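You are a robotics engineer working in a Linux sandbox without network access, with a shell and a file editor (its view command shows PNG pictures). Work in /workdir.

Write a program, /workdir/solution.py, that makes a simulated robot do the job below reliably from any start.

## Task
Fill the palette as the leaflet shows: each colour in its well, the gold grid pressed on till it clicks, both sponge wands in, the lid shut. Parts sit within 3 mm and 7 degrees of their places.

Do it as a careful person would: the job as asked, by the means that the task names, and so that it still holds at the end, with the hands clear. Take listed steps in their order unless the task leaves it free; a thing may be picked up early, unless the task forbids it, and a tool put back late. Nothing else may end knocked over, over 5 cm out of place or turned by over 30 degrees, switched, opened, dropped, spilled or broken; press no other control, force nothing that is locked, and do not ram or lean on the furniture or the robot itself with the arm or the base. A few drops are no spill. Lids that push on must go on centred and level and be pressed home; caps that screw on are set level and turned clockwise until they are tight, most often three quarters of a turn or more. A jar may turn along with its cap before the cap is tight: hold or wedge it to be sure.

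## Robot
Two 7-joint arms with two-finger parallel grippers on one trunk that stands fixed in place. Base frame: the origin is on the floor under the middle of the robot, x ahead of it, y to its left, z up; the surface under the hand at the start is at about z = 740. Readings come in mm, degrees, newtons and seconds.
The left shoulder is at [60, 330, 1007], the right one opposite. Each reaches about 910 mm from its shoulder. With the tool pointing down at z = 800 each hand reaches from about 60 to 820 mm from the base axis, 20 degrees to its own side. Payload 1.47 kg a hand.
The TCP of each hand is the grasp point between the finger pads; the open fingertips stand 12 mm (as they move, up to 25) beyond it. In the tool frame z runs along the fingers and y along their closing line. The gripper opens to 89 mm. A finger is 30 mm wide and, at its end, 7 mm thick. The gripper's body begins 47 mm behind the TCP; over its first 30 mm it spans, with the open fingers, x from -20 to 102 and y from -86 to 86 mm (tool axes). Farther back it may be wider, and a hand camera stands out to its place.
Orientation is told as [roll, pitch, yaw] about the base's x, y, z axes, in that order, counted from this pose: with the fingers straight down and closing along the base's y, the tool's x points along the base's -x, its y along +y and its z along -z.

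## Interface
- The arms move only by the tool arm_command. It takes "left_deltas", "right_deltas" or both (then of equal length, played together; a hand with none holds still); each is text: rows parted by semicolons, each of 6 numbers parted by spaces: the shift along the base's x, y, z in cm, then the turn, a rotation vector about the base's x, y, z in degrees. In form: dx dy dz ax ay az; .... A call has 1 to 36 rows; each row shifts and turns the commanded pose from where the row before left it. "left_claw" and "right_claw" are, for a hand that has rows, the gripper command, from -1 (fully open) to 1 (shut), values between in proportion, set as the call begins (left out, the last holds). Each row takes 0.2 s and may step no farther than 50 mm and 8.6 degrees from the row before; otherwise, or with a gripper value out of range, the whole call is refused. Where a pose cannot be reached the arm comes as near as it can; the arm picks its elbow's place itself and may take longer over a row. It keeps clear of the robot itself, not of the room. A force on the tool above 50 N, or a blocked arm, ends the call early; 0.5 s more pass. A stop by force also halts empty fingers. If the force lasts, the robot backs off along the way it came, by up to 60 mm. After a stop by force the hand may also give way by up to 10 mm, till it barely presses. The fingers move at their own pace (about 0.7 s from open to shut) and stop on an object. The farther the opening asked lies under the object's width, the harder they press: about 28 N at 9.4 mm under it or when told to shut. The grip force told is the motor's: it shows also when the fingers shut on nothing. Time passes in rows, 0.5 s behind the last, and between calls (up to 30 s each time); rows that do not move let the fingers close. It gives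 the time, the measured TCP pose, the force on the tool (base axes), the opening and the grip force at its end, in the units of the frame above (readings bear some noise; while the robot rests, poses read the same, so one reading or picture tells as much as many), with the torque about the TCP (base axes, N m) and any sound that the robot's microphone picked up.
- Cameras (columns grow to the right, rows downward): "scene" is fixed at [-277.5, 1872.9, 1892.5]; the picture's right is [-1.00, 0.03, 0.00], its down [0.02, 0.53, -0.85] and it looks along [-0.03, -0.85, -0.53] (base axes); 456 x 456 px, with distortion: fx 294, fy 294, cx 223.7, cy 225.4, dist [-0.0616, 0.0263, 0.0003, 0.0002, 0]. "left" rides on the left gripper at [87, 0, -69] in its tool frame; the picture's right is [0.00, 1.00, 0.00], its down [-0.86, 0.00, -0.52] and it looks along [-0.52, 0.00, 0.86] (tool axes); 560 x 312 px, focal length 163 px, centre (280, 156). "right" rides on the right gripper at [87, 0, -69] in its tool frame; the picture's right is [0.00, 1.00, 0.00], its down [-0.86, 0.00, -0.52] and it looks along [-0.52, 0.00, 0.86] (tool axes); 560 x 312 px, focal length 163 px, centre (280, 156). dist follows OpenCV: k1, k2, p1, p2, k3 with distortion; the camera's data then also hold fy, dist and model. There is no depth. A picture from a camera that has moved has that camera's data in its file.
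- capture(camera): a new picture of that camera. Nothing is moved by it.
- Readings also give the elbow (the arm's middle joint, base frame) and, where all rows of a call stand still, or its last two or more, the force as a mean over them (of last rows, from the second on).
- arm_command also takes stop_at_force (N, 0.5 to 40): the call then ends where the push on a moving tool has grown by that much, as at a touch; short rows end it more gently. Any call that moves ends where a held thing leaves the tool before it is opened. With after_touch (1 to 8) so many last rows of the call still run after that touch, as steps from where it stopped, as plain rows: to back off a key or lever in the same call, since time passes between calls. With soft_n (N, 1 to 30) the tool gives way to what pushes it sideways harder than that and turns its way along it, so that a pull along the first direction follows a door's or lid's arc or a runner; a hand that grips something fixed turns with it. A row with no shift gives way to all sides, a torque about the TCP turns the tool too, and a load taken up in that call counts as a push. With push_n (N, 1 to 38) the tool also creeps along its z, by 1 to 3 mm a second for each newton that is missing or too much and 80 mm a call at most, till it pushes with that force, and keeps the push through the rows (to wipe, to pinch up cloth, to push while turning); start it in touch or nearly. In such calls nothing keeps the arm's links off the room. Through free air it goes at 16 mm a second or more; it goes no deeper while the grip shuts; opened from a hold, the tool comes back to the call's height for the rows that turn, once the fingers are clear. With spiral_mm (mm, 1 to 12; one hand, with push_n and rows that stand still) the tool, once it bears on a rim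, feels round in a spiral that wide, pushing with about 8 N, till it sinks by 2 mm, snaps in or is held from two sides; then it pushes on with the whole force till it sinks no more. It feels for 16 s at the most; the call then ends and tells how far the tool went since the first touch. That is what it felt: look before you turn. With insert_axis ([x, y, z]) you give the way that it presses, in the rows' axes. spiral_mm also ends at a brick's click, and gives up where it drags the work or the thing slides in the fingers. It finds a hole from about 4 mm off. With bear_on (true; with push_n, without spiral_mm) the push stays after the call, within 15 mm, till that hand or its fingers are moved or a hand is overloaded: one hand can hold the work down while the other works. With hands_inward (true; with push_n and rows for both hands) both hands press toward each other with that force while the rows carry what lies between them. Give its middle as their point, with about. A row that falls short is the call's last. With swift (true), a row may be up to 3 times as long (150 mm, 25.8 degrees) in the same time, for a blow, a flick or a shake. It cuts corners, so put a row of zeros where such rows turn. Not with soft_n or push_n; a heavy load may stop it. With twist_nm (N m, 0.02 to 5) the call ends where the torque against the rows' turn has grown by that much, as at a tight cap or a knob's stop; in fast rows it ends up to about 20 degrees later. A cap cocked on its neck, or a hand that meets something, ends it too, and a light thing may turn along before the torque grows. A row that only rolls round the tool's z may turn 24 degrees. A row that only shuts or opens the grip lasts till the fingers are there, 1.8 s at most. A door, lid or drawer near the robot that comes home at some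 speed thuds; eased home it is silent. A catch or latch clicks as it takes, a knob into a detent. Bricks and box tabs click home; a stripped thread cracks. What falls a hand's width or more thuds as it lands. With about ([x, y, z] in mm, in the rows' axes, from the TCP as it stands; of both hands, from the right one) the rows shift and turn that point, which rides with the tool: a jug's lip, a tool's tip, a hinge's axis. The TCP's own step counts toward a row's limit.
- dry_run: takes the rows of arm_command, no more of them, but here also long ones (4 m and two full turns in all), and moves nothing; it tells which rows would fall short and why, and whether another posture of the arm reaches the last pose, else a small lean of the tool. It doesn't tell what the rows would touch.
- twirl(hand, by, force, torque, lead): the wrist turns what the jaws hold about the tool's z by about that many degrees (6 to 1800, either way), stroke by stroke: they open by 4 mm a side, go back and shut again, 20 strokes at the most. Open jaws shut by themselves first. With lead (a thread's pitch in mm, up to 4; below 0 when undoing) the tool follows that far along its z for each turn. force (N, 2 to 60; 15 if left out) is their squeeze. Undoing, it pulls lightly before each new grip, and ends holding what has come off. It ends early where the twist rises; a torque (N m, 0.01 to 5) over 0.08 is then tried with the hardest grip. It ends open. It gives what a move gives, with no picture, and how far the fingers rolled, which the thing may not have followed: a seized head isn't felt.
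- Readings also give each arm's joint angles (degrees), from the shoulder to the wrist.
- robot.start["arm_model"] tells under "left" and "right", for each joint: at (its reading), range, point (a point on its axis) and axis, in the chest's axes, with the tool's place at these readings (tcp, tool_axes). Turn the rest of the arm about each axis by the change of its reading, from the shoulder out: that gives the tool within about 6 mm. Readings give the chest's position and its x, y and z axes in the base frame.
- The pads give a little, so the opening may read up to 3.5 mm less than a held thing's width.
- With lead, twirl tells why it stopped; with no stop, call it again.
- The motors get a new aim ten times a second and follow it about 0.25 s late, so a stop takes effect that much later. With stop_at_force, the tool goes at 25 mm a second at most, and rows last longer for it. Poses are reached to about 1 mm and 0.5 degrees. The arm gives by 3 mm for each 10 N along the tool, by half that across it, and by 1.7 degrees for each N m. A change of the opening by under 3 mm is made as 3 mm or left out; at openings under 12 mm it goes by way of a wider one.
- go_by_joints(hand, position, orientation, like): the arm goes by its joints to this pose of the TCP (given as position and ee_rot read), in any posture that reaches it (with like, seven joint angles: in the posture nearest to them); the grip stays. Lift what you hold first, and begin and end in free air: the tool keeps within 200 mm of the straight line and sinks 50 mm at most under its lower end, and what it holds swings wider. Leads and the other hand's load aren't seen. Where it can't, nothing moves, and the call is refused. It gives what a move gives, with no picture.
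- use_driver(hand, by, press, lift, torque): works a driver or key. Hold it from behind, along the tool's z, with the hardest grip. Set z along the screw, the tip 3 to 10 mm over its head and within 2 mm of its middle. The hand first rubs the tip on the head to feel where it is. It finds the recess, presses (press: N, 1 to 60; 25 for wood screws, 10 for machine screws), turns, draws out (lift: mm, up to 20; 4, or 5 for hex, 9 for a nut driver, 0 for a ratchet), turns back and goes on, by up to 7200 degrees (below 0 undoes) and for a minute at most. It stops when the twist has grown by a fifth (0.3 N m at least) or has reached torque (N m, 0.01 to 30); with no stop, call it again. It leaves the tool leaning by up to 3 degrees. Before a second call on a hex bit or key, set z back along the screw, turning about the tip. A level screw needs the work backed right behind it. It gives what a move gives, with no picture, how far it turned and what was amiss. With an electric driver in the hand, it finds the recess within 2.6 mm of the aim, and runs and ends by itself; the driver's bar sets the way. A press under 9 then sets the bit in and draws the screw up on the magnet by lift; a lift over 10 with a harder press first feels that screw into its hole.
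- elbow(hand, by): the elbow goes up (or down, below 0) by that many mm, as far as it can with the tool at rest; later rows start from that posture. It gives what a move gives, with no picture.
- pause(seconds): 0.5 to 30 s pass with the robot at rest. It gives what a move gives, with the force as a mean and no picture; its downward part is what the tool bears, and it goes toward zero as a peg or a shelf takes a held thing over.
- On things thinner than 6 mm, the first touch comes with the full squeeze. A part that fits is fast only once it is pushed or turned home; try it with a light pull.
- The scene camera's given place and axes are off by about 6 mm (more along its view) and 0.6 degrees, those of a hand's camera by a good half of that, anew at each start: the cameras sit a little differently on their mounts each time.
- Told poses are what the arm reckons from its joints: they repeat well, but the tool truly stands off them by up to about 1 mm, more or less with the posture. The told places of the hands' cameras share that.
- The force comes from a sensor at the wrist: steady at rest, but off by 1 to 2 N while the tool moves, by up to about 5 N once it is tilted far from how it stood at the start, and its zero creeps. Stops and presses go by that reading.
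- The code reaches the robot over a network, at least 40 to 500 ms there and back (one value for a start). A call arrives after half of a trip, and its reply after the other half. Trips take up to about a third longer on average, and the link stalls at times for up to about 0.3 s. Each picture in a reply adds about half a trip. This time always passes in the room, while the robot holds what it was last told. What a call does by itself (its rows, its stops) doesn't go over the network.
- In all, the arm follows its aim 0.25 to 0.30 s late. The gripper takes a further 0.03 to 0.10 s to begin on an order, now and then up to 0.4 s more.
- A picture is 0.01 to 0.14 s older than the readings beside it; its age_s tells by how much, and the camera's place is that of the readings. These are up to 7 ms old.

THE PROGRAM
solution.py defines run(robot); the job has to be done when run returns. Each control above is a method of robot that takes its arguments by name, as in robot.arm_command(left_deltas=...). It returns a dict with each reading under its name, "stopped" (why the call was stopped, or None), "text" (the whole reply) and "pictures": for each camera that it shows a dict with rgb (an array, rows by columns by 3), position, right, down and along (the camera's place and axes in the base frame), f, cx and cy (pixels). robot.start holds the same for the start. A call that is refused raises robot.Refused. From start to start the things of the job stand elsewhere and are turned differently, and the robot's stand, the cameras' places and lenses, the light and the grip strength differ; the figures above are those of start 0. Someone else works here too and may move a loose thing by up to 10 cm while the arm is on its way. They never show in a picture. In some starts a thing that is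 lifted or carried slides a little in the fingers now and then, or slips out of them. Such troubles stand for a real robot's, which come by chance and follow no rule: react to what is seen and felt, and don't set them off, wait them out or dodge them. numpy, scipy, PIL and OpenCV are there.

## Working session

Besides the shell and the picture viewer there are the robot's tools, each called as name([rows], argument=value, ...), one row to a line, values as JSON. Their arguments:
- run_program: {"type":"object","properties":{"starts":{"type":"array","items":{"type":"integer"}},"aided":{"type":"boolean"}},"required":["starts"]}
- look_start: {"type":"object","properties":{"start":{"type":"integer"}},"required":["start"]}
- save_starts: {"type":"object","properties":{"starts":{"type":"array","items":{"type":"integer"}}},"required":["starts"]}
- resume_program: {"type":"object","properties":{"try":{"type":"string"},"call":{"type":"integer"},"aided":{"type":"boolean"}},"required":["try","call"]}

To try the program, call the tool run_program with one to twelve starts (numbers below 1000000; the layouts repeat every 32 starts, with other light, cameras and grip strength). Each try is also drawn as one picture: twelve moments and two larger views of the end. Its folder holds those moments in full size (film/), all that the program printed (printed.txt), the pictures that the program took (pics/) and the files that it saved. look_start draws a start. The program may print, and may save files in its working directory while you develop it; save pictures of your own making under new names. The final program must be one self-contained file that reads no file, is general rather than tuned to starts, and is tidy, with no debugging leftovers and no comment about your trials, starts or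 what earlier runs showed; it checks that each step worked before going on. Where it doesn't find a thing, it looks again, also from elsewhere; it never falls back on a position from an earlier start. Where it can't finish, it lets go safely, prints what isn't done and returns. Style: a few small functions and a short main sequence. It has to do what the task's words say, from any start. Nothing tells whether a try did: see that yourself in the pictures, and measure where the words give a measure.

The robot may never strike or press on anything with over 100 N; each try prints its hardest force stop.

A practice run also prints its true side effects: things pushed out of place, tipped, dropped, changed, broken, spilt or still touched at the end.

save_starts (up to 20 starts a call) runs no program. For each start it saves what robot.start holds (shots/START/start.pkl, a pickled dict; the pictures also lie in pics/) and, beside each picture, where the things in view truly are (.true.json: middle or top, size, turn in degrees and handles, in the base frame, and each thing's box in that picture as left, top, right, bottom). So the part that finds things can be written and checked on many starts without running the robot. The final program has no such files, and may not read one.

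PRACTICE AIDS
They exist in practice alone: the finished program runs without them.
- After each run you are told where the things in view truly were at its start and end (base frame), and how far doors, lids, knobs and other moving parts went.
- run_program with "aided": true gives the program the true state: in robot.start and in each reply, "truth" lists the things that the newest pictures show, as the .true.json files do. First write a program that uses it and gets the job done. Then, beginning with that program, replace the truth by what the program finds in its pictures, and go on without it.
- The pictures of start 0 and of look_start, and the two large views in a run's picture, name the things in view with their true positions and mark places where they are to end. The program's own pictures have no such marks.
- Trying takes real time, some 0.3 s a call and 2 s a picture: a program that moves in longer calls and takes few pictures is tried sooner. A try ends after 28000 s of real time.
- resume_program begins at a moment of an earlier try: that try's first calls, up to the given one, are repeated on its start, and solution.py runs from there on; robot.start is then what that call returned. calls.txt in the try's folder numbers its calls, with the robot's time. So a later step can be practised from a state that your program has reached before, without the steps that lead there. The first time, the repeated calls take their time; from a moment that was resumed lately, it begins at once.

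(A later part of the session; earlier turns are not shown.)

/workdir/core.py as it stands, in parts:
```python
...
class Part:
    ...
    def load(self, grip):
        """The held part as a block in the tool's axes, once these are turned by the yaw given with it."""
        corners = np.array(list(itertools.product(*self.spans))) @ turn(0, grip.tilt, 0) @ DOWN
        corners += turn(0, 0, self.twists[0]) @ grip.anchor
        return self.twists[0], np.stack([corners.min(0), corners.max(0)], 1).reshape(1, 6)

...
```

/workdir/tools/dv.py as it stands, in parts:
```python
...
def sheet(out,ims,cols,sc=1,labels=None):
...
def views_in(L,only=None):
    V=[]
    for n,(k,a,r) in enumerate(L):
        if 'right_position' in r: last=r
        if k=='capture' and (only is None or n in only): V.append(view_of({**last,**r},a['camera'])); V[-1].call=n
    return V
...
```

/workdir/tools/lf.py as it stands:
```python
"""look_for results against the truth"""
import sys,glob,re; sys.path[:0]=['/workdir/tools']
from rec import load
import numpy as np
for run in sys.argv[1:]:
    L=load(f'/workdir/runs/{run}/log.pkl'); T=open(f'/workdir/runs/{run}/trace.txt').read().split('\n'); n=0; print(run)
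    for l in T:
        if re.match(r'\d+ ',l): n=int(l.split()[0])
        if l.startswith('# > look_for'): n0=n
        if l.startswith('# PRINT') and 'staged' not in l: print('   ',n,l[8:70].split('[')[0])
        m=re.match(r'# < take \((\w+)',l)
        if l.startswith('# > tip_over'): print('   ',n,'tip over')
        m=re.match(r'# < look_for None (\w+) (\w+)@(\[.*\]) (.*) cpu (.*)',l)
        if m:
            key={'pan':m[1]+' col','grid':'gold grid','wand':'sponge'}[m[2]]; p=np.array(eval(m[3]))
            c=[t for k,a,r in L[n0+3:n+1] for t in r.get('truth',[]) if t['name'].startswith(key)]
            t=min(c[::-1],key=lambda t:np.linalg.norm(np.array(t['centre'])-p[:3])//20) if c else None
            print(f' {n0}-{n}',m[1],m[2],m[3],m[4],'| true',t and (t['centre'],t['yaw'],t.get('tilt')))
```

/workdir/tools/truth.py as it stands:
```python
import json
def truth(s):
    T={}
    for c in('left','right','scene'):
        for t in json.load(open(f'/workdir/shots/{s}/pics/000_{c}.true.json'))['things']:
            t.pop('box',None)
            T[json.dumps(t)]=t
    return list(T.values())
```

run_program(starts=[9,10,12,13,14,16], aided=true)

```text
start 9: the program ran to its end; ended at 650 s after 397 calls; force stops 0; side effects: none; picture: runs/026_start9/film.png
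truly, at the start (base frame, mm): cream colour pan middle [493.0, 2.0, 744.0], turned -95.0 degrees; yellow colour pan middle [482.0, -110.0, 744.0], turned 77.0 degrees; orange colour pan middle [425.0, -105.0, 744.0], turned 22.0 degrees; pink colour pan middle [485.0, -172.0, 744.0], turned 2.0 degrees; red colour pan middle [716.0, 48.0, 744.0], turned -27.0 degrees; brown colour pan middle [541.0, 92.0, 744.0], turned -70.0 degrees; green colour pan middle [596.0, 65.0, 744.0], turned 37.0 degrees; blue colour pan middle [461.0, 131.0, 744.0], turned -29.0 degrees; purple colour pan middle [468.0, 49.0, 744.0], turned -96.0 degrees; sponge wand middle [599.0, -225.0, 755.0], turned 178.0 degrees; sponge wand middle [643.0, -227.0, 755.0], turned 178.0 degrees; gold grid middle [696.0, 185.0, 744.0], turned -29.0 degrees; balm stick middle [446.0, 300.0, 771.0], turned -84.0 degrees; applicator rest middle [620.0, -226.0, 748.0], turned -92.0 degrees; cream jar middle [511.0, 300.0, 760.0], turned -84.0 degrees; palette case middle [622.0, -70.0, 754.0], turned -90.0 degrees
truly, at the end (base frame, mm): cream colour pan middle [675.0, -31.0, 752.0], turned 90.0 degrees; yellow colour pan middle [674.0, -70.0, 752.0], turned 90.0 degrees; orange colour pan middle [674.0, -107.0, 752.0], turned 90.0 degrees; pink colour pan middle [637.0, -31.0, 752.0], turned 0.0 degrees; red colour pan middle [637.0, -69.0, 752.0], turned -90.0 degrees; brown colour pan middle [636.0, -108.0, 752.0], turned -90.0 degrees; green colour pan middle [599.0, -31.0, 752.0], turned 90.0 degrees; blue colour pan middle [598.0, -69.0, 752.0], turned 0.0 degrees; purple colour pan middle [599.0, -108.0, 752.0], turned -90.0 degrees; sponge wand middle [551.0, -70.0, 754.0], turned -180.0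 degrees; sponge wand middle [566.0, -71.0, 754.0], turned 180.0 degrees; gold grid middle [637.0, -69.0, 756.0], turned 0.0 degrees; palette lid middle [619.0, -69.0, 762.0], turned to -0.0 degrees (shut 0.0, open 112.0); palette case middle [623.0, -69.0, 754.0], turned -90.0 degrees; applicator rest middle [620.0, -226.0, 748.0], turned -92.0 degrees; leaflet middle [907.0, -137.0, 873.0], turned -83.0 degrees
truly, parts that move: palette lid turns from 0 (shut) to 112 (open) degrees: 112 at the start, -0 to 112 on the way, -0 at the end
[39] the cream pan has moved in the fingers
[48] the cream pan is not where it was
[155] the red pan has moved in the fingers
[270] the gold grid is not where it was
[326] STAGED drop inner wand [ 644.  -75.  829. -229.    0.   -1.]
[326] staged

start 10: the program ran to its end; ended at 1022 s after 509 calls; force stops 0; side effects: none; picture: runs/026_start10/film.png
truly, at the start (base frame, mm): cream colour pan middle [388.0, -280.0, 744.0], turned 145.0 degrees; yellow colour pan middle [344.0, -39.0, 744.0], turned 163.0 degrees; orange colour pan middle [719.0, -297.0, 744.0], turned -21.0 degrees; pink colour pan middle [328.0, -135.0, 744.0], turned 26.0 degrees; red colour pan middle [340.0, -346.0, 744.0], turned -28.0 degrees; brown colour pan middle [462.0, 43.0, 744.0], turned 47.0 degrees; green colour pan middle [365.0, -210.0, 744.0], turned 177.0 degrees; blue colour pan middle [391.0, -122.0, 744.0], turned 99.0 degrees; purple colour pan middle [458.0, 185.0, 744.0], turned 11.0 degrees; sponge wand middle [568.0, -334.0, 755.0], turned 150.0 degrees; sponge wand middle [606.0, -356.0, 755.0], turned 150.0 degrees; gold grid middle [644.0, 152.0, 744.0], turned 88.0 degrees; palette lid middle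 [631.0, -120.0, 839.0], turned to 112.0 degrees (shut 0.0, open 112.0); palette case middle [522.0, -120.0, 754.0], turned -90.0 degrees; serum bottle middle [476.0, 250.0, 778.0], turned -84.0 degrees; cream jar middle [411.0, 250.0, 760.0], turned -84.0 degrees
truly, at the end (base frame, mm): cream colour pan middle [574.0, -81.0, 752.0], turned 90.0 degrees; yellow colour pan middle [575.0, -119.0, 752.0], turned 180.0 degrees; orange colour pan middle [575.0, -158.0, 752.0], turned 0.0 degrees; pink colour pan middle [537.0, -82.0, 752.0], turned 91.0 degrees; red colour pan middle [536.0, -120.0, 752.0], turned 0.0 degrees; brown colour pan middle [537.0, -158.0, 752.0], turned 89.0 degrees; green colour pan middle [499.0, -82.0, 752.0], turned -180.0 degrees; blue colour pan middle [499.0, -120.0, 752.0], turned 90.0 degrees; purple colour pan middle [499.0, -158.0, 752.0], turned -90.0 degrees; sponge wand middle [451.0, -119.0, 754.0], turned -180.0 degrees; sponge wand middle [467.0, -119.0, 754.0], turned -180.0 degrees; gold grid middle [537.0, -119.0, 756.0], turned -180.0 degrees; palette lid middle [519.0, -119.0, 762.0], turned to -0.0 degrees (shut 0.0, open 112.0); palette case middle [523.0, -119.0, 754.0], turned -90.0 degrees; applicator rest middle [588.0, -346.0, 748.0], turned -120.0 degrees; gift tray middle [476.0, 410.0, 758.0], turned -90.0 degrees
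truly, parts that move: palette lid turns from 0 (shut) to 112 (open) degrees: 112 at the start, -0 to 112 on the way, -0 at the end
[36] STAGED drop cream pan [326. -39. 812. -71. -13.   7.]
[36] staged
[257] STAGED drop gold grid [515. -92. 822. 186.   2.   2.]
[257] staged
[302] the gold grid does not go in
[328] the gold grid does not go in
[353] the gold grid does not go in
[404] STAGED drop inner wand [ 460.  -66.  818. -309.    2.   -4.]
[404] staged
[458] STAGED drop outer wand [ 545. -203.  827. -302.    0.    0.]
[458] staged

start 12: the program ran to its end; ended at 1345 s after 624 calls; force stops 0; side effects: none; picture: runs/026_start12/film.png
truly, at the start (base frame, mm): cream colour pan middle [401.0, -71.0, 744.0], turned -164.0 degrees; yellow colour pan middle [422.0, -238.0, 744.0], turned 121.0 degrees; orange colour pan middle [661.0, -460.0, 744.0], turned 7.0 degrees; pink colour pan middle [458.0, -129.0, 744.0], turned 94.0 degrees; red colour pan middle [477.0, -243.0, 744.0], turned -167.0 degrees; brown colour pan middle [423.0, 100.0, 744.0], turned 142.0 degrees; green colour pan middle [731.0, -246.0, 744.0], turned -5.0 degrees; blue colour pan middle [466.0, 30.0, 744.0], turned -136.0 degrees; purple colour pan middle [605.0, -247.0, 744.0], turned 48.0 degrees; sponge wand middle [566.0, -340.0, 755.0], turned -160.0 degrees; sponge wand middle [608.0, -325.0, 755.0], turned -160.0 degrees; gold grid middle [597.0, 114.0, 744.0], turned -28.0 degrees; applicator rest middle [586.0, -333.0, 748.0], turned -70.0 degrees; balm stick middle [396.0, 250.0, 771.0], turned -84.0 degrees; cream jar middle [461.0, 250.0, 760.0], turned -84.0 degrees; serum bottle middle [526.0, 250.0, 778.0], turned -84.0 degrees
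truly, at the end (base frame, mm): cream colour pan middle [624.0, -82.0, 752.0], turned 180.0 degrees; yellow colour pan middle [625.0, -119.0, 752.0], turned -90.0 degrees; orange colour pan middle [624.0, -157.0, 752.0], turned 90.0 degrees; pink colour pan middle [587.0, -81.0, 752.0], turned 90.0 degrees; red colour pan middle [586.0, -120.0, 752.0], turned 180.0 degrees; brown colour pan middle [587.0, -157.0, 752.0], turned -180.0 degrees; green colour pan middle [548.0, -81.0, 752.0], turned -90.0 degrees; blue colour pan middle [549.0, -119.0, 752.0], turned 180.0 degrees; purple colour pan middle [549.0, -157.0, 752.0], turned 0.0 degrees; sponge wand middle [567.0, -340.0, 755.0], turned -160.0 degrees; sponge wand middle [477.0, 226.0, 744.0], turned -73.0 degrees; gold grid middle [587.0, -119.0, 756.0], turned 0.0 degrees; palette lid middle [682.0, -119.0, 839.0], turned to 112.0 degrees (shut 0.0, open 112.0); palette case middle [573.0, -119.0, 754.0], turned -90.0 degrees; applicator rest middle [588.0, -332.0, 748.0], turned -70.0 degrees; leaflet middle [879.0, -242.0, 873.0], turned -91.0 degrees
truly, parts that move: palette lid turns from 0 (shut) to 112 (open) degrees: 112 at the start, 112 to 112 on the way, 112 at the end
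[126] STAGED drop red pan [569. -20. 819. -26.   0.  -0.]
[126] staged
[175] the brown pan is not where it was
[221] STAGED drop green pan [641. 118. 838. -52.  -1.  -9.]
[221] staged
[296] STAGED drop purple pan [485. -54. 829. -68.   0.   0.]
[296] staged
[405] STAGED drop gold grid [ 491.  -39.  812. -270.    0.    0.]
[405] staged
[468] STAGED drop inner wand [ 551.  -55.  813. -197.   -0.    0.]
[468] staged
[503] there is no way to grip the inner wand
[513] there is no way to grip the inner wand
[524] there is no way to grip the inner wand
[535] there is no way to grip the inner wand
[546] there is no way to grip the inner wand
[557] there is no way to grip the inner wand
[568] there is no way to grip the inner wand
[579] there is no way to grip the inner wand
[590] there is no way to grip the inner wand
[601] there is no way to grip the inner wand
[612] there is no way to grip the inner wand
[623] Not done, as a step failed again and again: the inner wand is not in, the outer wand is not in, the lid is not shut.

start 13: the program ran to its end; ended at 969 s after 454 calls; force stops 0; side effects: none; picture: runs/026_start13/film.png
truly, at the start (base frame, mm): cream colour pan middle [387.0, -99.0, 744.0], turned 72.0 degrees; yellow colour pan middle [342.0, -189.0, 744.0], turned -27.0 degrees; orange colour pan middle [462.0, -241.0, 744.0], turned -23.0 degrees; pink colour pan middle [512.0, 167.0, 744.0], turned 126.0 degrees; red colour pan middle [330.0, -74.0, 744.0], turned 14.0 degrees; brown colour pan middle [381.0, 12.0, 744.0], turned -19.0 degrees; green colour pan middle [436.0, -326.0, 744.0], turned -55.0 degrees; blue colour pan middle [675.0, -74.0, 744.0], turned 168.0 degrees; purple colour pan middle [368.0, 220.0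, 744.0], turned 109.0 degrees; sponge wand middle [610.0, -303.0, 755.0], turned -151.0 degrees; sponge wand middle [649.0, -281.0, 755.0], turned -151.0 degrees; gold grid middle [634.0, 152.0, 744.0], turned 9.0 degrees; palette lid middle [631.0, -70.0, 839.0], turned to 112.0 degrees (shut 0.0, open 112.0); palette case middle [522.0, -70.0, 754.0], turned -90.0 degrees; serum bottle middle [476.0, 300.0, 778.0], turned -84.0 degrees; cream jar middle [411.0, 300.0, 760.0], turned -84.0 degrees
truly, at the end (base frame, mm): cream colour pan middle [574.0, -31.0, 752.0], turned 91.0 degrees; yellow colour pan middle [574.0, -69.0, 752.0], turned 0.0 degrees; orange colour pan middle [574.0, -107.0, 752.0], turned 1.0 degrees; pink colour pan middle [536.0, -32.0, 752.0], turned -179.0 degrees; red colour pan middle [536.0, -70.0, 752.0], turned 0.0 degrees; brown colour pan middle [536.0, -107.0, 752.0], turned 1.0 degrees; green colour pan middle [498.0, -33.0, 752.0], turned 1.0 degrees; blue colour pan middle [498.0, -70.0, 752.0], turned -89.0 degrees; purple colour pan middle [498.0, -108.0, 752.0], turned 1.0 degrees; sponge wand middle [451.0, -70.0, 754.0], turned -179.0 degrees; sponge wand middle [466.0, -71.0, 754.0], turned -179.0 degrees; gold grid middle [536.0, -70.0, 756.0], turned 91.0 degrees; palette lid middle [519.0, -70.0, 762.0], turned to -0.0 degrees (shut 0.0, open 112.0); palette case middle [523.0, -70.0, 754.0], turned -89.0 degrees; balm stick middle [346.0, 300.0, 771.0], turned -84.0 degrees; leaflet middle [841.0, -84.0, 873.0], turned -88.0 degrees
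truly, parts that move: palette lid turns from 0 (shut) to 112 (open) degrees: 112 at the start, -0 to 112 on the way, -0 at the end
[67] STAGED drop cream pan [ 559. -163.  812.  -25.    0.   -0.]
[67] staged
[289] STAGED drop gold grid [406.  -3. 823.  96.  -3.   2.]
[289] staged
[355] STAGED drop inner wand [ 575.   12.  820. -164.   -0.   -0.]
[355] staged
[405] STAGED drop outer wand [ 551.  -44.  835. -262.    0.   -0.]
[405] staged

start 14: the program ran to its end; ended at 1115 s after 542 calls; force stops 0; side effects: none; picture: runs/026_start14/film.png
truly, at the start (base frame, mm): cream colour pan middle [341.0, 63.0, 744.0], turned -143.0 degrees; yellow colour pan middle [374.0, -332.0, 744.0], turned 86.0 degrees; orange colour pan middle [624.0, -208.0, 744.0], turned -46.0 degrees; pink colour pan middle [446.0, 242.0, 744.0], turned 144.0 degrees; red colour pan middle [358.0, -195.0, 744.0], turned -140.0 degrees; brown colour pan middle [502.0, -228.0, 744.0], turned -115.0 degrees; green colour pan middle [332.0, 0.0, 744.0], turned -149.0 degrees; blue colour pan middle [454.0, 70.0, 744.0], turned 36.0 degrees; purple colour pan middle [533.0, 241.0, 744.0], turned 65.0 degrees; sponge wand middle [481.0, -318.0, 755.0], turned 172.0 degrees; sponge wand middle [524.0, -324.0, 755.0], turned 172.0 degrees; gold grid middle [570.0, 126.0, 744.0], turned 175.0 degrees; palette lid middle [631.0, -70.0, 839.0], turned to 112.0 degrees (shut 0.0, open 112.0); palette case middle [522.0, -70.0, 754.0], turned -90.0 degrees; serum bottle middle [476.0, 300.0, 778.0], turned -84.0 degrees; balm stick middle [346.0, 300.0, 771.0], turned -84.0 degrees
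truly, at the end (base frame, mm): cream colour pan middle [575.0, -31.0, 752.0], turned -90.0 degrees; yellow colour pan middle [575.0, -69.0, 752.0], turned 180.0 degrees; orange colour pan middle [575.0, -107.0, 752.0], turned 0.0 degrees; pink colour pan middle [536.0, -31.0, 752.0], turned -180.0 degrees; red colour pan middle [536.0, -69.0, 752.0], turned -90.0 degrees; brown colour pan middle [537.0, -107.0, 752.0], turned -90.0 degrees; green colour pan middle [498.0, -31.0, 752.0], turned -90.0 degrees; blue colour pan middle [499.0, -69.0, 752.0], turned 90.0 degrees; purple colour pan middle [499.0, -107.0, 752.0], turned 180.0 degrees; sponge wand middle [466.0, -70.0, 754.0], turned 0.0 degrees; sponge wand middle [451.0, -68.0, 754.0], turned -180.0 degrees; gold grid middle [537.0, -69.0, 756.0], turned 180.0 degrees; palette lid middle [519.0, -69.0, 762.0], turned to -0.0 degrees (shut 0.0, open 112.0); palette case middle [523.0, -69.0, 754.0], turned -90.0 degrees; balm stick middle [346.0, 300.0, 771.0], turned -84.0 degrees; leaflet middle [830.0, -26.0, 873.0], turned -80.0 degrees
truly, parts that move: palette lid turns from 0 (shut) to 112 (open) degrees: 112 at the start, -0 to 112 on the way, -0 at the end
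[120] STAGED drop pink pan [450.  -4. 812.  37.  -0.  -0.]
[120] staged
[324] STAGED drop purple pan [587. -94. 820.   3.   0.   0.]
[324] staged
[395] the gold grid does not sit right
[425] STAGED drop inner wand [556. -90. 823. -93.   0.   0.]
[425] staged
[479] STAGED drop outer wand [ 495.   -0.  822. -254.    0.   -0.]
[479] staged
[505] the outer wand is not where it was

start 16: the program ran to its end; ended at 1314 s after 594 calls; force stops 0; side effects: none; picture: runs/026_start16/film.png
truly, at the start (base frame, mm): cream colour pan middle [511.0, 134.0, 744.0], turned -24.0 degrees; yellow colour pan middle [348.0, -168.0, 744.0], turned 114.0 degrees; orange colour pan middle [420.0, -310.0, 744.0], turned -148.0 degrees; pink colour pan middle [379.0, 66.0, 744.0], turned 169.0 degrees; red colour pan middle [675.0, -85.0, 744.0], turned 63.0 degrees; brown colour pan middle [524.0, -220.0, 744.0], turned 111.0 degrees; green colour pan middle [352.0, -92.0, 744.0], turned 117.0 degrees; blue colour pan middle [342.0, -318.0, 744.0], turned -29.0 degrees; purple colour pan middle [396.0, -12.0, 744.0], turned 98.0 degrees; sponge wand middle [616.0, -272.0, 755.0], turned 153.0 degrees; sponge wand middle [655.0, -293.0, 755.0], turned 153.0 degrees; gold grid middle [365.0, 170.0, 744.0], turned 171.0 degrees; serum bottle middle [476.0, 300.0, 778.0], turned -84.0 degrees; cream jar middle [411.0, 300.0, 760.0], turned -84.0 degrees; balm stick middle [346.0, 300.0, 771.0], turned -84.0 degrees; palette lid middle [631.0, -70.0, 839.0], turned to 112.0 degrees (shut 0.0, open 112.0)
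truly, at the end (base frame, mm): cream colour pan middle [575.0, -31.0, 752.0], turned 0.0 degrees; yellow colour pan middle [574.0, -69.0, 752.0], turned 180.0 degrees; orange colour pan middle [575.0, -107.0, 752.0], turned -91.0 degrees; pink colour pan middle [537.0, -31.0, 752.0], turned 90.0 degrees; red colour pan middle [537.0, -69.0, 752.0], turned -180.0 degrees; brown colour pan middle [537.0, -107.0, 752.0], turned 0.0 degrees; green colour pan middle [499.0, -31.0, 752.0], turned -180.0 degrees; blue colour pan middle [499.0, -69.0, 752.0], turned 0.0 degrees; purple colour pan middle [498.0, -107.0, 752.0], turned -180.0 degrees; sponge wand middle [451.0, -70.0, 754.0], turned -180.0 degrees; sponge wand middle [466.0, -70.0, 754.0], turned -180.0 degrees; gold grid middle [537.0, -69.0, 756.0], turned -180.0 degrees; palette lid middle [519.0, -69.0, 762.0], turned to -0.0 degrees (shut 0.0, open 112.0); palette case middle [523.0, -69.0, 754.0], turned -90.0 degrees; balm stick middle [346.0, 300.0, 771.0], turned -84.0 degrees; leaflet middle [822.0, 14.0, 873.0], turned -89.0 degrees
truly, parts that move: palette lid turns from 0 (shut) to 112 (open) degrees: 112 at the start, -0 to 112 on the way, -0 at the end
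[121] the right hand was stopped in row 10 (right hand): the held thing left the tool
[199] STAGED drop brown pan [ 533.   19.  840. -122.   -0.    0.]
[199] staged
[237] the right hand was stopped in row 13 (right hand): the held thing left the tool
[392] STAGED drop purple pan [477.   1. 818.  -5.  -5.  23.]
[392] staged
[438] STAGED drop gold grid [ 416.   27.  831. -265.    0.    0.]
[438] staged
[502] STAGED drop inner wand [ 457. -135.  838. -244.    0.    0.]
[502] staged
[542] STAGED drop outer wand [ 515. -124.  819. -298.    0.   -0.]
[542] staged
```

```bash
cd /workdir; python tools/lf.py 026_start{9,10,12,13,14,16} | cut -c1-170; cat tools/tr.sh
```

```text
026_start9
    39 the cream pan has moved in the fingers
    48 the cream pan is not where it was
 50-59 cream pan [496.2, -46.0, 748.0, 0.0] flat | true ([497.0, -46.0, 744.0], -90.0, 0)
    155 the red pan has moved in the fingers
    270 the gold grid is not where it was
 272-280 gold grid [599.7, 159.6, 748.0, 58.3] flat | true ([600.0, 159.0, 744.0], -32.0, 0)
    326 STAGED drop inner wand 
 329-337 inner wand [641.5, -75.9, 764.0, 132.0] askew | true ([642.0, -75.0, 763.0], 47.0, 91)
026_start10
    36 STAGED drop cream pan 
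 39-47 cream pan [318.5, -39.2, 752.0, 42.0] askew | true ([318.0, -40.0, 749.0], 132.0, 16)
    257 STAGED drop gold grid 
 260-269 gold grid [512.9, -57.4, 766.4, 55.1, -13.0, 2.9] askew | true ([512.0, -59.0, 762.0], 145.0, 13)
    302 the gold grid does not go in
    328 the gold grid does not go in
    353 the gold grid does not go in
    404 STAGED drop inner wand 
 407-415 inner wand [457.9, -25.1, 748.0, 52.0] askew | true ([456.0, -25.0, 746.0], 160.0, 86)
    458 STAGED drop outer wand 
 461-469 outer wand [550.9, -204.8, 756.0, 52.0] askew | true ([551.0, -204.0, 754.0], 140.0, 106)
026_start12
    126 STAGED drop red pan 
 129-137 red pan [573.3, -17.4, 748.0, 60.0] flat | true ([573.0, -19.0, 746.0], -124.0, 7)
    175 the brown pan is not where it was
 177-185 brown pan [424.1, 44.4, 748.0, 54.0] flat | true ([424.0, 43.0, 744.0], 143.0, 0)
    221 STAGED drop green pan 
 224-232 green pan [645.1, 117.1, 756.0, 42.0] askew | true ([645.0, 115.0, 752.0], -49.0, 0)
    296 STAGED drop purple pan 
 299-330 purple pan [451.6, -3.8, 748.0, 12.0] face down | true ([452.0, -6.0, 744.0], 13.0, 180)
    357 tip over
 361-369 purple pan [410.8, -88.2, 748.0, 0.0] flat | true ([411.0, -89.0, 744.0], 1.0, 0)
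    405 STAGED drop gold grid 
 408-416 gold grid [515.4, -37.4, 763.9, 49.1, -10.8, -0.2] askew | true ([515.0, -40.0, 760.0], -41.0, 11)
    468 STAGED drop inner wand 
 471-503 inner wand [477.2, 214.5, 755.0, 17.3] flat | true ([477.0, 226.0, 744.0], -73.0, 90)
    503 there is no way to grip the inner wand
 505-513 inner wand [476.2, 226.5, 748.0, 16.0] askew | true ([477.0, 226.0, 744.0], -73.0, 90)
    513 there is no way to grip the inner wand
 515-524 inner wand [476.2, 226.5, 748.0, 16.0] askew | true ([477.0, 226.0, 744.0], -73.0, 90)
    524 there is no way to grip the inner wand
 526-535 inner wand [476.2, 226.5, 744.5, 16.0] flat | true ([477.0, 226.0, 744.0], -73.0, 90)
    535 there is no way to grip the inner wand
 537-546 inner wand [476.2, 226.5, 744.5, 16.0] flat | true ([477.0, 226.0, 744.0], -73.0, 90)
    546 there is no way to grip the inner wand
 548-557 inner wand [476.2, 226.5, 744.5, 16.0] flat | true ([477.0, 226.0, 744.0], -73.0, 90)
    557 there is no way to grip the inner wand
 559-568 inner wand [476.2, 226.5, 744.5, 16.0] flat | true ([477.0, 226.0, 744.0], -73.0, 90)
    568 there is no way to grip the inner wand
 570-579 inner wand [476.2, 226.5, 744.5, 16.0] flat | true ([477.0, 226.0, 744.0], -73.0, 90)
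    579 there is no way to grip the inner wand
 581-590 inner wand [476.2, 226.5, 744.5, 20.0] flat | true ([477.0, 226.0, 744.0], -73.0, 90)
    590 there is no way to grip the inner wand
 592-601 inner wand [476.2, 226.5, 744.5, 16.0] flat | true ([477.0, 226.0, 744.0], -73.0, 90)
    601 there is no way to grip the inner wand
 603-612 inner wand [476.2, 226.5, 744.5, 16.0] flat | true ([477.0, 226.0, 744.0], -73.0, 90)
    612 there is no way to grip the inner wand
 614-623 inner wand [476.2, 226.5, 748.0, 16.0] askew | true ([477.0, 226.0, 744.0], -73.0, 90)
    623 Not done, as a step failed again and again: the inner wand is 
026_start13
    67 STAGED drop cream pan 
 70-79 cream pan [554.5, -169.4, 752.0, 60.0] askew | true ([556.0, -170.0, 746.0], 59.0, 7)
    289 STAGED drop gold grid 
 292-300 gold grid [432.4, 0.5, 763.3, 51.6, -9.2, -11.6] askew | true ([432.0, -2.0, 759.0], 52.0, 15)
    355 STAGED drop inner wand 
 358-366 inner wand [568.2, 46.7, 748.0, 0.0] askew | true ([569.0, 46.0, 744.0], -91.0, 90)
    405 STAGED drop outer wand 
 408-416 outer wand [548.5, -42.8, 766.0, 100.0] askew | true ([550.0, -44.0, 764.0], -172.0, 90)
026_start14
    120 STAGED drop pink pan 
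 123-155 pink pan [443.4, 38.8, 748.0, 78.0] face down | true ([443.0, 39.0, 744.0], 168.0, 180)
    183 tip over
 187-195 pink pan [360.4, -87.1, 748.0, 0.0] flat | true ([360.0, -87.0, 744.0], -180.0, 0)
    324 STAGED drop purple pan 
 327-335 purple pan [582.5, -87.9, 764.0, 0.0] askew | true ([582.0, -87.0, 760.0], 89.0, 0)
    395 the gold grid does not sit right
 397-405 gold grid [536.4, -70.2, 761.2, -0.1, -0.0, 0.1] askew | true ([536.0, -70.0, 757.0], 180.0, 0)
    425 STAGED drop inner wand 
 428-436 inner wand [555.7, -89.1, 768.0, 84.0] askew | true ([556.0, -89.0, 763.0], 177.0, 90)
    479 STAGED drop outer wand 
 482-490 outer wand [510.3, 15.8, 756.0, 108.0] askew | true ([510.0, 15.0, 755.0], 30.0, 73)
    505 the outer wand is not where it was
 507-515 outer wand [423.9, 42.1, 744.5, 176.0] flat | true ([423.0, 43.0, 744.0], -92.0, 90)
026_start16
    121 the right hand was stopped in row 10 (right hand): the held th
 124-133 pink pan [416.0, -131.6, 752.0, 54.0] askew | true ([416.0, -131.0, 747.0], 145.0, 9)
    199 STAGED drop brown pan 
 202-210 brown pan [534.3, 30.3, 748.0, 0.0] flat | true ([534.0, 30.0, 744.0], 90.0, 0)
    237 the right hand was stopped in row 13 (right hand): the held th
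 240-274 brown pan [551.2, -128.9, 760.0, 84.0] face down | true ([551.0, -129.0, 757.0], -97.0, 164)
    305 tip over
 309-318 brown pan [359.1, -181.1, 748.0, 0.0] flat | true ([359.0, -182.0, 744.0], 0.0, 0)
    392 STAGED drop purple pan 
 395-404 purple pan [476.9, 65.0, 748.0, 48.0] flat | true ([476.0, 65.0, 744.0], 141.0, 0)
    438 STAGED drop gold grid 
 441-449 gold grid [441.4, 31.5, 760.0, 54.1, -7.0, -9.3] askew | true ([442.0, 31.0, 756.0], 144.0, 12)
    502 STAGED drop inner wand 
 505-514 inner wand [368.7, -207.5, 744.5, 132.0] flat | true ([368.0, -209.0, 744.0], -139.0, 90)
    542 STAGED drop outer wand 
 545-553 outer wand [514.5, -124.5, 764.0, 64.0] askew | true ([514.0, -125.0, 763.0], 149.0, 91)
#!/bin/bash
# tr.sh run from to [width]
awk -v a=$2 -v b=$3 '$1 ~ /^[0-9]+$/ {n=$1} n>=a && n<=b {print}' /workdir/runs/$1/trace.txt | sed 's/ cpu .*//; s/| J.*//' | grep -v "^# > sight\|capture\|^# < [a-z_]* None *$" | cut -c1-${4:-170}
```

```bash
cd /workdir && tools/tr.sh 026_start10 280 385 200 | grep -v "^# < take\|^# > take" | awk 'length>0' | head -130
```

```text
280 arm l 26 saf=3.0 490.2 [396.4,67.6,766.7] [0.0,0.0,44.5] F[-0.1,0.0,0.5] w 40.8 STOP 24 (left hand): the force on the tool changed by as much as was a  
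281 arm l 1  491.1 [396.1,67.5,766.2] [-0.2,0.3,45.0] F[0.3,0.6,2.0] w 40.8   
# > release left G([0.0, -26.9, 17.2],45,0.0,0.0) [415.0, 48.9, 748.0, -0.1]
282 arm l 3 claw=-0.05 492.6 [396.0,67.4,765.2] [0.1,-0.1,45.1] F[0.3,-0.1,0.0] w 46.3   
283 arm l 4  494.1 [395.7,67.3,800.1] [0.0,-0.1,45.1] F[0.2,0.1,-0.1] w 46.3   
284 arm l 2 claw=-0.05 495.2 [395.7,68.4,800.7] [0.1,-0.1,45.1] F[0.0,0.3,0.0] w 46.3   
# < sight [416.3, 48.9, 748.0, 0.2] 
286 arm l 3  496.9 [396.8,67.7,781.9] [0.1,-0.1,45.0] F[0.1,-0.1,0.4] w 46.3   
287 arm l 16 saf=4.0 500.5 [397.3,68.4,762.9] [0.1,-0.1,45.1] F[0.1,0.1,0.9] w 46.3 STOP 14 (left hand): the force on the tool changed by as much as was a  
288 arm l 1  501.4 [397.3,68.4,762.9] [0.1,-0.1,45.0] F[-0.5,0.7,3.0] w 46.3   
289 arm l 2  502.5 [397.1,67.4,766.0] [-0.2,0.3,45.0] F[0.1,0.1,0.3] w 46.3   
290 arm l 3 claw=0.28 504.0 [397.2,67.5,766.1] [-0.2,0.3,45.0] F[0.2,-0.1,0.6] w 40.8   
291 arm l 4  505.5 [397.4,67.1,800.5] [-0.1,0.1,45.4] F[0.0,0.0,-0.1] w 40.8   
# > seat . left G([0.0, -26.9, 18.2],45,0.0,0.0)
292 arm l 8  507.8 [518.2,-100.2,813.5] [-0.2,-0.1,44.9] F[0.1,0.2,-0.2] w 40.8   
293 arm l 3  509.1 [518.3,-99.8,794.8] [-0.2,0.0,44.9] F[0.3,0.0,-0.2] w 40.8   
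# > lower_home . left gold grid@None G([0.0, -26.9, 18.2],45,0.0,0.0)
295 arm l 2  510.6 [518.3,-99.8,794.6] [-0.2,0.0,44.9] F[0.3,0.1,-0.3] w 40.8   
296 arm l 2  511.7 [518.4,-100.9,793.8] [0.2,0.3,44.9] F[0.4,0.1,-0.1] w 40.8   
297 arm l 2  512.8 [518.0,-100.5,794.2] [0.1,-0.4,44.9] F[0.2,0.0,0.0] w 40.8   
298 arm l 14 saf=3.0 514.5 [518.5,-100.8,791.0] [-0.2,-0.5,45.0] F[0.1,0.2,1.2] w 40.8 STOP 5 (left hand): the force on the tool changed by as much as was as  
299 arm l 1  515.5 [517.6,-100.7,790.6] [-0.3,-0.3,44.9] F[-0.7,-0.4,2.3] w 40.8   
300 arm l 3 n=6.0 mm=4.0 519.0 [517.0,-101.2,784.6] [-2.8,-2.1,46.2] F[-0.3,0.2,1.5] w 40.8 STOP 3 (left hand): it sank and bears again, or is held from two sides  
301 arm l 3 n=6.0 mm=4.0 530.4 [514.1,-97.2,783.2] [-5.2,-2.6,46.3] F[1.1,-0.4,0.4] w 40.8 STOP 3 (left hand): it sank and bears again, or is held from two sides  
302 arm l 3 n=6.0 mm=4.0 546.8 [516.0,-98.2,781.2] [-2.8,-2.1,45.3] F[0.5,-0.3,1.0] w 40.8 STOP 3 (left hand): it sank and bears again, or is held from two sides  
# PRINT the gold grid does not go in
# > recover .
303 arm l 3 claw=0.28 548.1 [516.0,-98.3,781.2] [-2.9,-2.1,45.3] F[0.0,0.3,0.7] w 40.8   
304 arm l 4  549.6 [514.5,-97.9,814.8] [-2.9,-2.1,45.3] F[0.1,0.1,-0.2] w 40.8   
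# > lay_aside . left
# > set_down . left G([0.0, -26.9, 18.2],45,0.0,0.0) [415.0, 48.9, 748.0, -0.1]
305 arm l 8  552.0 [395.5,68.0,800.3] [-0.3,-0.1,45.1] F[0.2,0.0,0.0] w 40.8   
306 arm l 27 saf=3.0 557.9 [395.9,67.0,767.5] [-0.3,0.1,45.1] F[-0.1,-0.3,1.1] w 40.8 STOP 26 (left hand): the force on the tool changed by as much as was a  
307 arm l 1  558.8 [396.6,68.2,767.1] [-0.4,0.3,45.2] F[0.2,-0.1,2.6] w 40.8   
# > release left G([0.0, -26.9, 18.2],45,0.0,0.0) [415.0, 48.9, 748.0, -0.1]
308 arm l 3 claw=-0.05 560.3 [395.6,67.9,766.3] [-0.1,-0.2,44.6] F[0.0,0.0,0.3] w 46.8   
309 arm l 4  561.8 [395.6,67.5,799.6] [-0.2,-0.2,44.7] F[0.1,0.1,0.0] w 46.8   
310 arm l 2 claw=-0.05 562.9 [396.2,68.4,800.7] [0.3,0.2,44.7] F[0.2,0.1,0.1] w 46.8   
# < sight [415.6, 49.9, 748.0, 0.4] 
312 arm l 3  564.6 [396.4,68.9,781.9] [0.2,0.1,45.1] F[0.1,0.2,0.2] w 46.8   
313 arm l 16 saf=4.0 568.3 [396.6,68.6,763.2] [0.2,0.1,45.1] F[0.1,0.1,1.0] w 46.8 STOP 15 (left hand): the force on the tool changed by as much as was a  
314 arm l 1  569.2 [396.7,68.9,763.1] [0.1,0.1,45.0] F[-0.8,-0.9,2.5] w 47.3   
315 arm l 2  570.3 [396.1,69.6,766.0] [0.1,0.1,45.6] F[0.1,0.2,0.0] w 46.8   
316 arm l 2  571.4 [396.1,68.8,766.0] [-0.3,-0.2,45.6] F[0.2,0.2,0.1] w 46.8   
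317 arm l 2  572.5 [397.4,68.5,767.2] [0.1,0.1,45.0] F[0.1,0.3,0.3] w 46.8   
318 arm l 3 claw=0.28 574.0 [397.3,68.5,767.2] [0.1,0.1,45.1] F[0.0,0.3,0.7] w 40.8   
319 arm l 4  575.5 [396.0,68.8,800.7] [0.1,0.1,45.5] F[0.2,0.2,-0.1] w 40.8   
# > seat . left G([0.0, -26.9, 19.2],45,0.0,0.0)
320 arm l 8  577.8 [518.6,-100.7,814.1] [-0.2,-0.1,45.0] F[0.1,0.2,0.0] w 40.8   
321 arm l 3  579.1 [517.9,-100.5,795.2] [-0.1,0.0,45.0] F[0.1,0.2,-0.4] w 40.8   
# > lower_home . left gold grid@None G([0.0, -26.9, 19.2],45,0.0,0.0)
323 arm l 2  580.4 [517.9,-100.6,795.4] [-0.1,0.0,45.0] F[0.0,0.2,-0.2] w 40.8   
324 arm l 14 saf=3.0 582.0 [517.9,-100.5,791.6] [-0.1,-0.1,45.0] F[-0.2,0.3,0.3] w 40.8 STOP 4 (left hand): the force on the tool changed by as much as was as  
325 arm l 1  582.9 [518.2,-100.8,791.3] [-0.3,-0.2,45.0] F[0.1,0.2,1.6] w 40.8   
326 arm l 3 n=6.0 mm=4.0 586.0 [517.3,-102.1,785.5] [-2.0,-1.5,45.7] F[0.2,0.7,1.7] w 40.8 STOP 3 (left hand): it sank and bears again, or is held from two sides  
327 arm l 3 n=6.0 mm=4.0 601.6 [514.4,-98.2,783.3] [-3.8,-3.2,44.5] F[1.0,-0.5,1.1] w 40.8 STOP 3 (left hand): it sank and bears again, or is held from two sides  
328 arm l 3 n=6.0 mm=4.0 618.9 [513.7,-98.3,782.4] [-4.5,-3.2,46.1] F[7.2,-4.9,5.8] w 40.8   
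# PRINT the gold grid does not go in
# > recover .
329 arm l 3 claw=0.28 620.2 [513.7,-98.3,782.4] [-4.4,-3.2,46.0] F[7.2,-4.8,5.4] w 40.8   
330 arm l 4  621.7 [506.4,-95.0,811.5] [-4.0,-3.0,46.0] F[0.0,0.1,0.0] w 40.8   
331 arm l 2  622.8 [510.9,-98.4,816.7] [-3.6,-3.4,45.2] F[0.0,0.3,-0.1] w 40.8   
# > lay_aside . left
# > set_down . left G([0.0, -26.9, 19.2],45,0.0,0.0) [415.0, 48.9, 748.0, -0.1]
332 arm l 8  625.2 [396.1,68.3,801.0] [0.1,-0.2,45.1] F[0.0,0.1,0.0] w 40.8   
333 arm l 26 saf=3.0 630.7 [396.2,67.5,767.9] [0.1,-0.2,45.0] F[-0.2,0.2,0.5] w 40.8 STOP 24 (left hand): the force on the tool changed by as much as was a  
334 arm l 1  631.5 [396.6,67.4,767.5] [0.0,0.0,45.0] F[0.1,0.6,2.0] w 40.8   
# > release left G([0.0, -26.9, 19.2],45,0.0,0.0) [415.0, 48.9, 748.0, -0.1]
335 arm l 3 claw=-0.05 633.0 [396.6,67.4,766.6] [0.0,0.0,45.0] F[0.2,0.4,0.3] w 47.3   
336 arm l 4  634.6 [395.8,68.2,800.9] [-0.1,0.1,45.1] F[-0.1,0.3,0.2] w 47.3   
337 arm l 2 claw=-0.05 635.7 [395.8,68.1,800.8] [0.0,0.1,45.1] F[-0.2,0.3,0.1] w 47.3   
# < sight [416.6, 48.6, 748.0, 0.2] 
339 arm l 3  637.4 [398.1,67.6,781.3] [0.0,0.1,45.0] F[-0.1,0.2,0.3] w 47.3   
340 arm l 16 saf=4.0 641.4 [397.9,67.6,763.0] [0.0,0.0,45.1] F[-0.3,0.2,0.8] w 47.3 STOP 16 (left hand): the force on the tool changed by as much as was a  
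341 arm l 1  642.3 [398.0,67.6,762.9] [0.0,0.0,45.1] F[-0.4,0.5,2.7] w 47.3   
342 arm l 2  643.4 [397.1,67.9,766.0] [0.0,0.1,45.0] F[0.1,0.2,0.1] w 47.3   
343 arm l 3 claw=0.28 644.9 [397.1,67.9,766.1] [0.0,0.1,45.0] F[0.2,0.5,0.5] w 40.8   
344 arm l 4  646.3 [397.5,67.5,800.4] [0.0,0.1,45.1] F[0.0,0.3,0.0] w 40.8   
# > seat . left G([0.0, -26.9, 18.1],45,0.0,0.0)
345 arm l 8  648.7 [517.9,-100.2,812.5] [0.0,0.0,45.0] F[-0.1,0.2,-0.2] w 40.8   
346 arm l 3  650.0 [518.2,-100.2,793.6] [0.0,0.0,45.1] F[0.0,0.1,-0.4] w 40.8   
# > lower_home . left gold grid@None G([0.0, -26.9, 18.1],45,0.0,0.0)
348 arm l 2  651.3 [518.2,-100.2,793.7] [0.0,0.0,45.1] F[0.0,-0.1,-0.1] w 40.8   
349 arm l 14 saf=3.0 653.0 [518.3,-100.4,790.6] [-0.1,0.0,45.1] F[-0.3,0.2,1.0] w 40.8 STOP 5 (left hand): the force on the tool changed by as much as was as  
350 arm l 1  653.8 [518.5,-100.7,790.4] [-0.2,-0.1,45.1] F[-0.2,0.2,2.2] w 40.8   
351 arm l 3 n=6.0 mm=4.0 657.4 [516.9,-100.8,784.4] [-2.2,-1.9,44.9] F[-0.3,0.0,1.7] w 40.8 STOP 3 (left hand): it sank and bears again, or is held from two sides  
352 arm l 3 n=6.0 mm=4.0 674.7 [513.9,-99.6,782.6] [-4.0,-3.5,46.0] F[6.4,-3.1,5.1] w 40.8   
353 arm l 3 n=6.0 mm=4.0 691.6 [515.8,-98.4,782.3] [-3.8,-2.6,47.3] F[-0.2,-1.7,4.6] w 40.8   
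# PRINT the gold grid does not go in
# > recover .
354 arm l 3 claw=0.28 692.8 [515.8,-98.4,782.3] [-3.8,-2.6,47.3] F[-0.3,-1.6,4.8] w 40.8   
355 arm l 4  694.4 [513.9,-95.7,812.7] [-4.0,-2.8,48.2] F[0.1,0.1,-0.1] w 40.8   
356 arm l 2  695.4 [512.1,-99.5,816.5] [-3.7,-3.3,46.7] F[0.0,0.1,0.1] w 40.8   
# > lay_aside . left
# > set_down . left G([0.0, -26.9, 18.1],45,0.0,0.0) [415.0, 48.9, 748.0, -0.1]
357 arm l 8  697.8 [395.7,67.6,801.2] [0.0,-0.2,44.9] F[0.0,0.0,0.0] w 40.8   
358 arm l 27 saf=3.0 703.5 [396.2,67.2,767.0] [0.0,-0.2,44.9] F[-0.1,0.4,1.2] w 40.8 STOP 25 (left hand): the force on the tool changed by as much as was a  
359 arm l 1  704.4 [396.3,67.1,766.9] [0.1,-0.1,44.9] F[-0.4,0.8,3.1] w 40.8   
# > release left G([0.0, -26.9, 18.1],45,0.0,0.0) [415.0, 48.9, 748.0, -0.1]
360 arm l 3 claw=-0.05 705.9 [396.2,67.3,765.7] [0.1,-0.1,44.9] F[0.1,0.3,0.2] w 46.8   
361 arm l 4  707.4 [395.6,67.0,799.4] [0.1,-0.1,44.9] F[-0.1,0.4,0.0] w 46.8   
362 arm l 2 claw=-0.05 708.5 [395.8,68.0,800.4] [0.1,-0.1,44.9] F[-0.2,0.3,0.2] w 47.3   
# < sight [415.9, 48.8, 748.0, 0.0] 
364 arm l 3  710.2 [396.0,67.7,782.3] [0.1,-0.1,44.9] F[-0.4,0.4,0.3] w 46.8   
365 arm l 16 saf=4.0 713.9 [397.4,67.9,763.0] [0.1,-0.1,44.9] F[-0.3,0.2,0.6] w 46.8 STOP 15 (left hand): the force on the tool changed by as much as was a  
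366 arm l 1  714.8 [397.1,67.9,763.0] [0.1,-0.1,44.9] F[1.0,0.2,2.9] w 47.3   
367 arm l 2  715.9 [395.7,68.2,765.9] [0.2,-0.1,44.9] F[-0.1,0.0,0.4] w 46.8   
368 arm l 2  717.0 [397.7,67.5,766.3] [-0.1,0.3,44.9] F[0.1,0.3,0.3] w 46.8   
369 arm l 2  718.0 [396.0,67.7,767.2] [-0.2,0.0,45.1] F[-0.3,0.1,0.3] w 47.3   
370 arm l 3 claw=0.28 719.7 [396.3,67.9,767.3] [-0.2,0.0,45.2] F[-0.3,0.4,1.6] w 40.8   
371 arm l 4  721.3 [396.3,67.7,800.7] [-0.2,0.0,45.2] F[0.2,0.0,-0.1] w 40.8   
# > seat . left G([0.0, -26.9, 19.4],45,0.0,0.0)
372 arm l 8  723.6 [517.6,-100.3,813.7] [-0.1,-0.1,44.8] F[0.4,0.1,0.0] w 40.8   
373 arm l 3  724.9 [517.8,-100.1,795.6] [0.0,-0.1,44.7] F[0.0,0.0,-0.1] w 40.8   
# > lower_home . left gold grid@None G([0.0, -26.9, 19.4],45,0.0,0.0)
375 arm l 2  726.2 [517.8,-100.1,795.8] [0.0,-0.1,44.7] F[0.1,0.1,-0.2] w 40.8   
376 arm l 15 saf=3.0 727.8 [517.9,-100.4,792.0] [-0.1,-0.1,44.7] F[-0.2,0.4,0.5] w 40.8 STOP 5 (left hand): the force on the tool changed by as much as was as  
377 arm l 1  728.7 [517.8,-100.5,791.7] [-0.2,-0.3,44.8] F[-0.7,1.0,1.7] w 40.8   
378 arm l 3 n=6.0 mm=4.0 732.3 [516.3,-100.8,784.3] [-1.8,-2.5,44.8] F[-0.4,0.3,1.6] w 40.8 STOP 3 (left hand): it sank and bears again, or is held from two sides  
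379 arm l 3 n=6.0 mm=4.0 749.6 [515.0,-100.3,781.6] [-1.9,-0.9,44.9] F[0.5,0.6,5.9] w 40.8   
# > release left G([0.0, -26.9, 19.4],45,0.0,0.0) [537.1, -119.3, 761.0, -0.1]
380 arm l 3 claw=-0.05 751.9 [515.1,-100.1,781.6] [-1.9,-0.8,44.9] F[0.2,0.1,0.2] w 47.3   
381 arm l 4  753.4 [513.6,-99.6,811.8] [-2.1,-0.9,44.5] F[0.1,-0.1,-0.1] w 47.3   
382 arm l 2  754.5 [515.7,-100.7,815.9] [-2.1,-0.9,45.0] F[0.1,0.1,0.3] w 47.3   
383 arm l 3 claw=-0.05 755.8 [515.6,-100.7,815.8] [-2.1,-0.9,45.0] F[0.1,0.0,0.0] w 47.3   
# < sight [536.1, -119.1, 761.0, 0.3] 
# > press . -19 0 9.00 30.00
385 arm l 16  760.3 [339.6,479.9,1020.3] [0.2,0.0,108.3] F[0.1,0.0,0.0] w 47.3   
```

```bash
cd /workdir && python - <<'EOF'
import sys; sys.path[:0]=['/workdir/tools']
from dv import *
L=load('/workdir/runs/026_start10/log.pkl')
for n in (294,322,384):
    print(n,L[n][0],[(t['name'][:6],t['centre'],t['yaw'],t.get('tilt')) for t in L[n][2].get('truth',[]) if abs(t['centre'][0]-537)<110 and abs(t['centre'][1]+120)<90])
V=[v for v in views_in(L) if v.call in(240,241,242,243,244,245,246,247,294,384)]
print([v.call for v in V])
sheet('view/a.png',[v.rgb for v in V][-4:],2,1.3)
EOF
```

```text
Traceback (most recent call last):
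  File "<stdin>", line 5, in <module>
KeyError: 'yaw'
```

View /workdir/view/a.png

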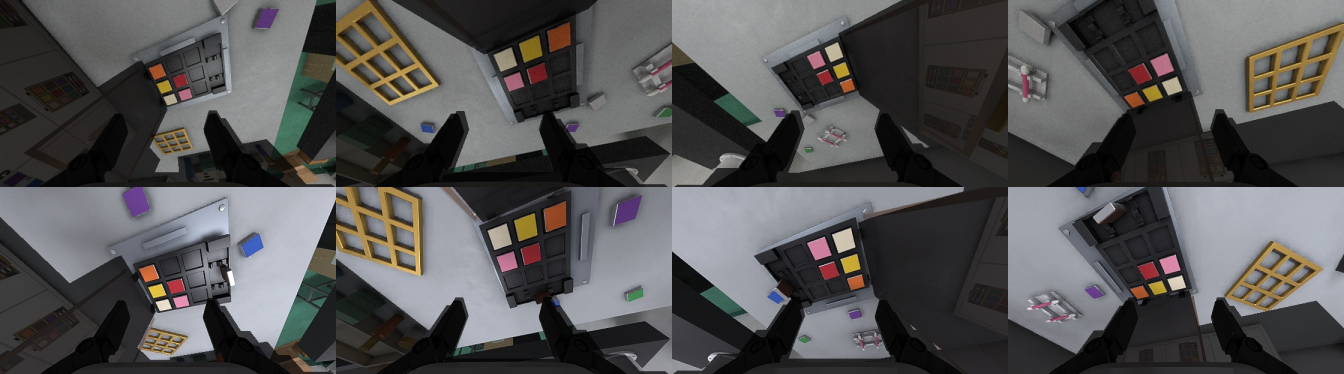

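```bash
cd /workdir && python - <<'EOF'
import sys; sys.path[:0]=['/workdir/tools']
from dv import *
L=load('/workdir/runs/026_start10/log.pkl')
for n in (294,322,384):
    print(n,L[n][0],[(t['name'][:6],t['centre'],t.get('yaw'),t.get('tilt')) for t in L[n][2].get('truth',[]) if abs(t['centre'][0]-537)<110 and abs(t['centre'][1]+120)<90])
V=[v for v in views_in(L) if v.call in(285,294,322,384)]
print([v.call for v in V])
sheet('view/a.png',[v.rgb for v in V][-4:],2,1.3)
EOF
```

```text
294 capture [('cream ', [574.0, -81.0, 752.0], 89.0, 0), ('yellow', [575.0, -119.0, 752.0], -180.0, 0), ('orange', [575.0, -157.0, 752.0], 0.0, 0), ('pink c', [537.0, -81.0, 752.0], 90.0, 0), ('red co', [536.0, -119.0, 752.0], 0.0, 0), ('brown ', [537.0, -157.0, 752.0], 90.0, 0), ('green ', [499.0, -81.0, 752.0], -180.0, 0), ('blue c', [499.0, -119.0, 752.0], 90.0, 0), ('purple', [498.0, -157.0, 752.0], -90.0, 0), ('gold g', [537.0, -119.0, 772.0], 180.0, 0), ('palett', [523.0, -119.0, 754.0], -90.0, 0), ('palett', [632.0, -119.0, 839.0], None, None)]
322 capture [('cream ', [574.0, -81.0, 752.0], 89.0, 0), ('yellow', [575.0, -119.0, 752.0], -180.0, 0), ('orange', [575.0, -157.0, 752.0], 0.0, 0), ('pink c', [537.0, -81.0, 752.0], 90.0, 0), ('red co', [537.0, -119.0, 752.0], 0.0, 0), ('brown ', [537.0, -157.0, 752.0], 90.0, 0), ('green ', [499.0, -81.0, 752.0], -180.0, 0), ('blue c', [499.0, -119.0, 752.0], 90.0, 0), ('purple', [499.0, -157.0, 752.0], -90.0, 0), ('gold g', [537.0, -120.0, 772.0], 180.0, 0), ('palett', [523.0, -119.0, 754.0], -90.0, 0), ('palett', [632.0, -119.0, 839.0], None, None)]
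384 capture [('cream ', [573.0, -82.0, 752.0], 90.0, 0), ('yellow', [574.0, -120.0, 752.0], 180.0, 0), ('orange', [573.0, -158.0, 752.0], 0.0, 0), ('pink c', [536.0, -82.0, 752.0], 91.0, 0), ('red co', [535.0, -120.0, 752.0], 0.0, 0), ('brown ', [536.0, -158.0, 752.0], 89.0, 0), ('green ', [498.0, -82.0, 752.0], -180.0, 0), ('blue c', [498.0, -120.0, 752.0], 90.0, 0), ('purple', [498.0, -159.0, 752.0], -90.0, 0), ('gold g', [535.0, -120.0, 757.0], -180.0, 0), ('palett', [522.0, -120.0, 754.0], -90.0, 0), ('palett', [631.0, -120.0, 839.0], None, None)]
[285, 294, 322, 384]
```

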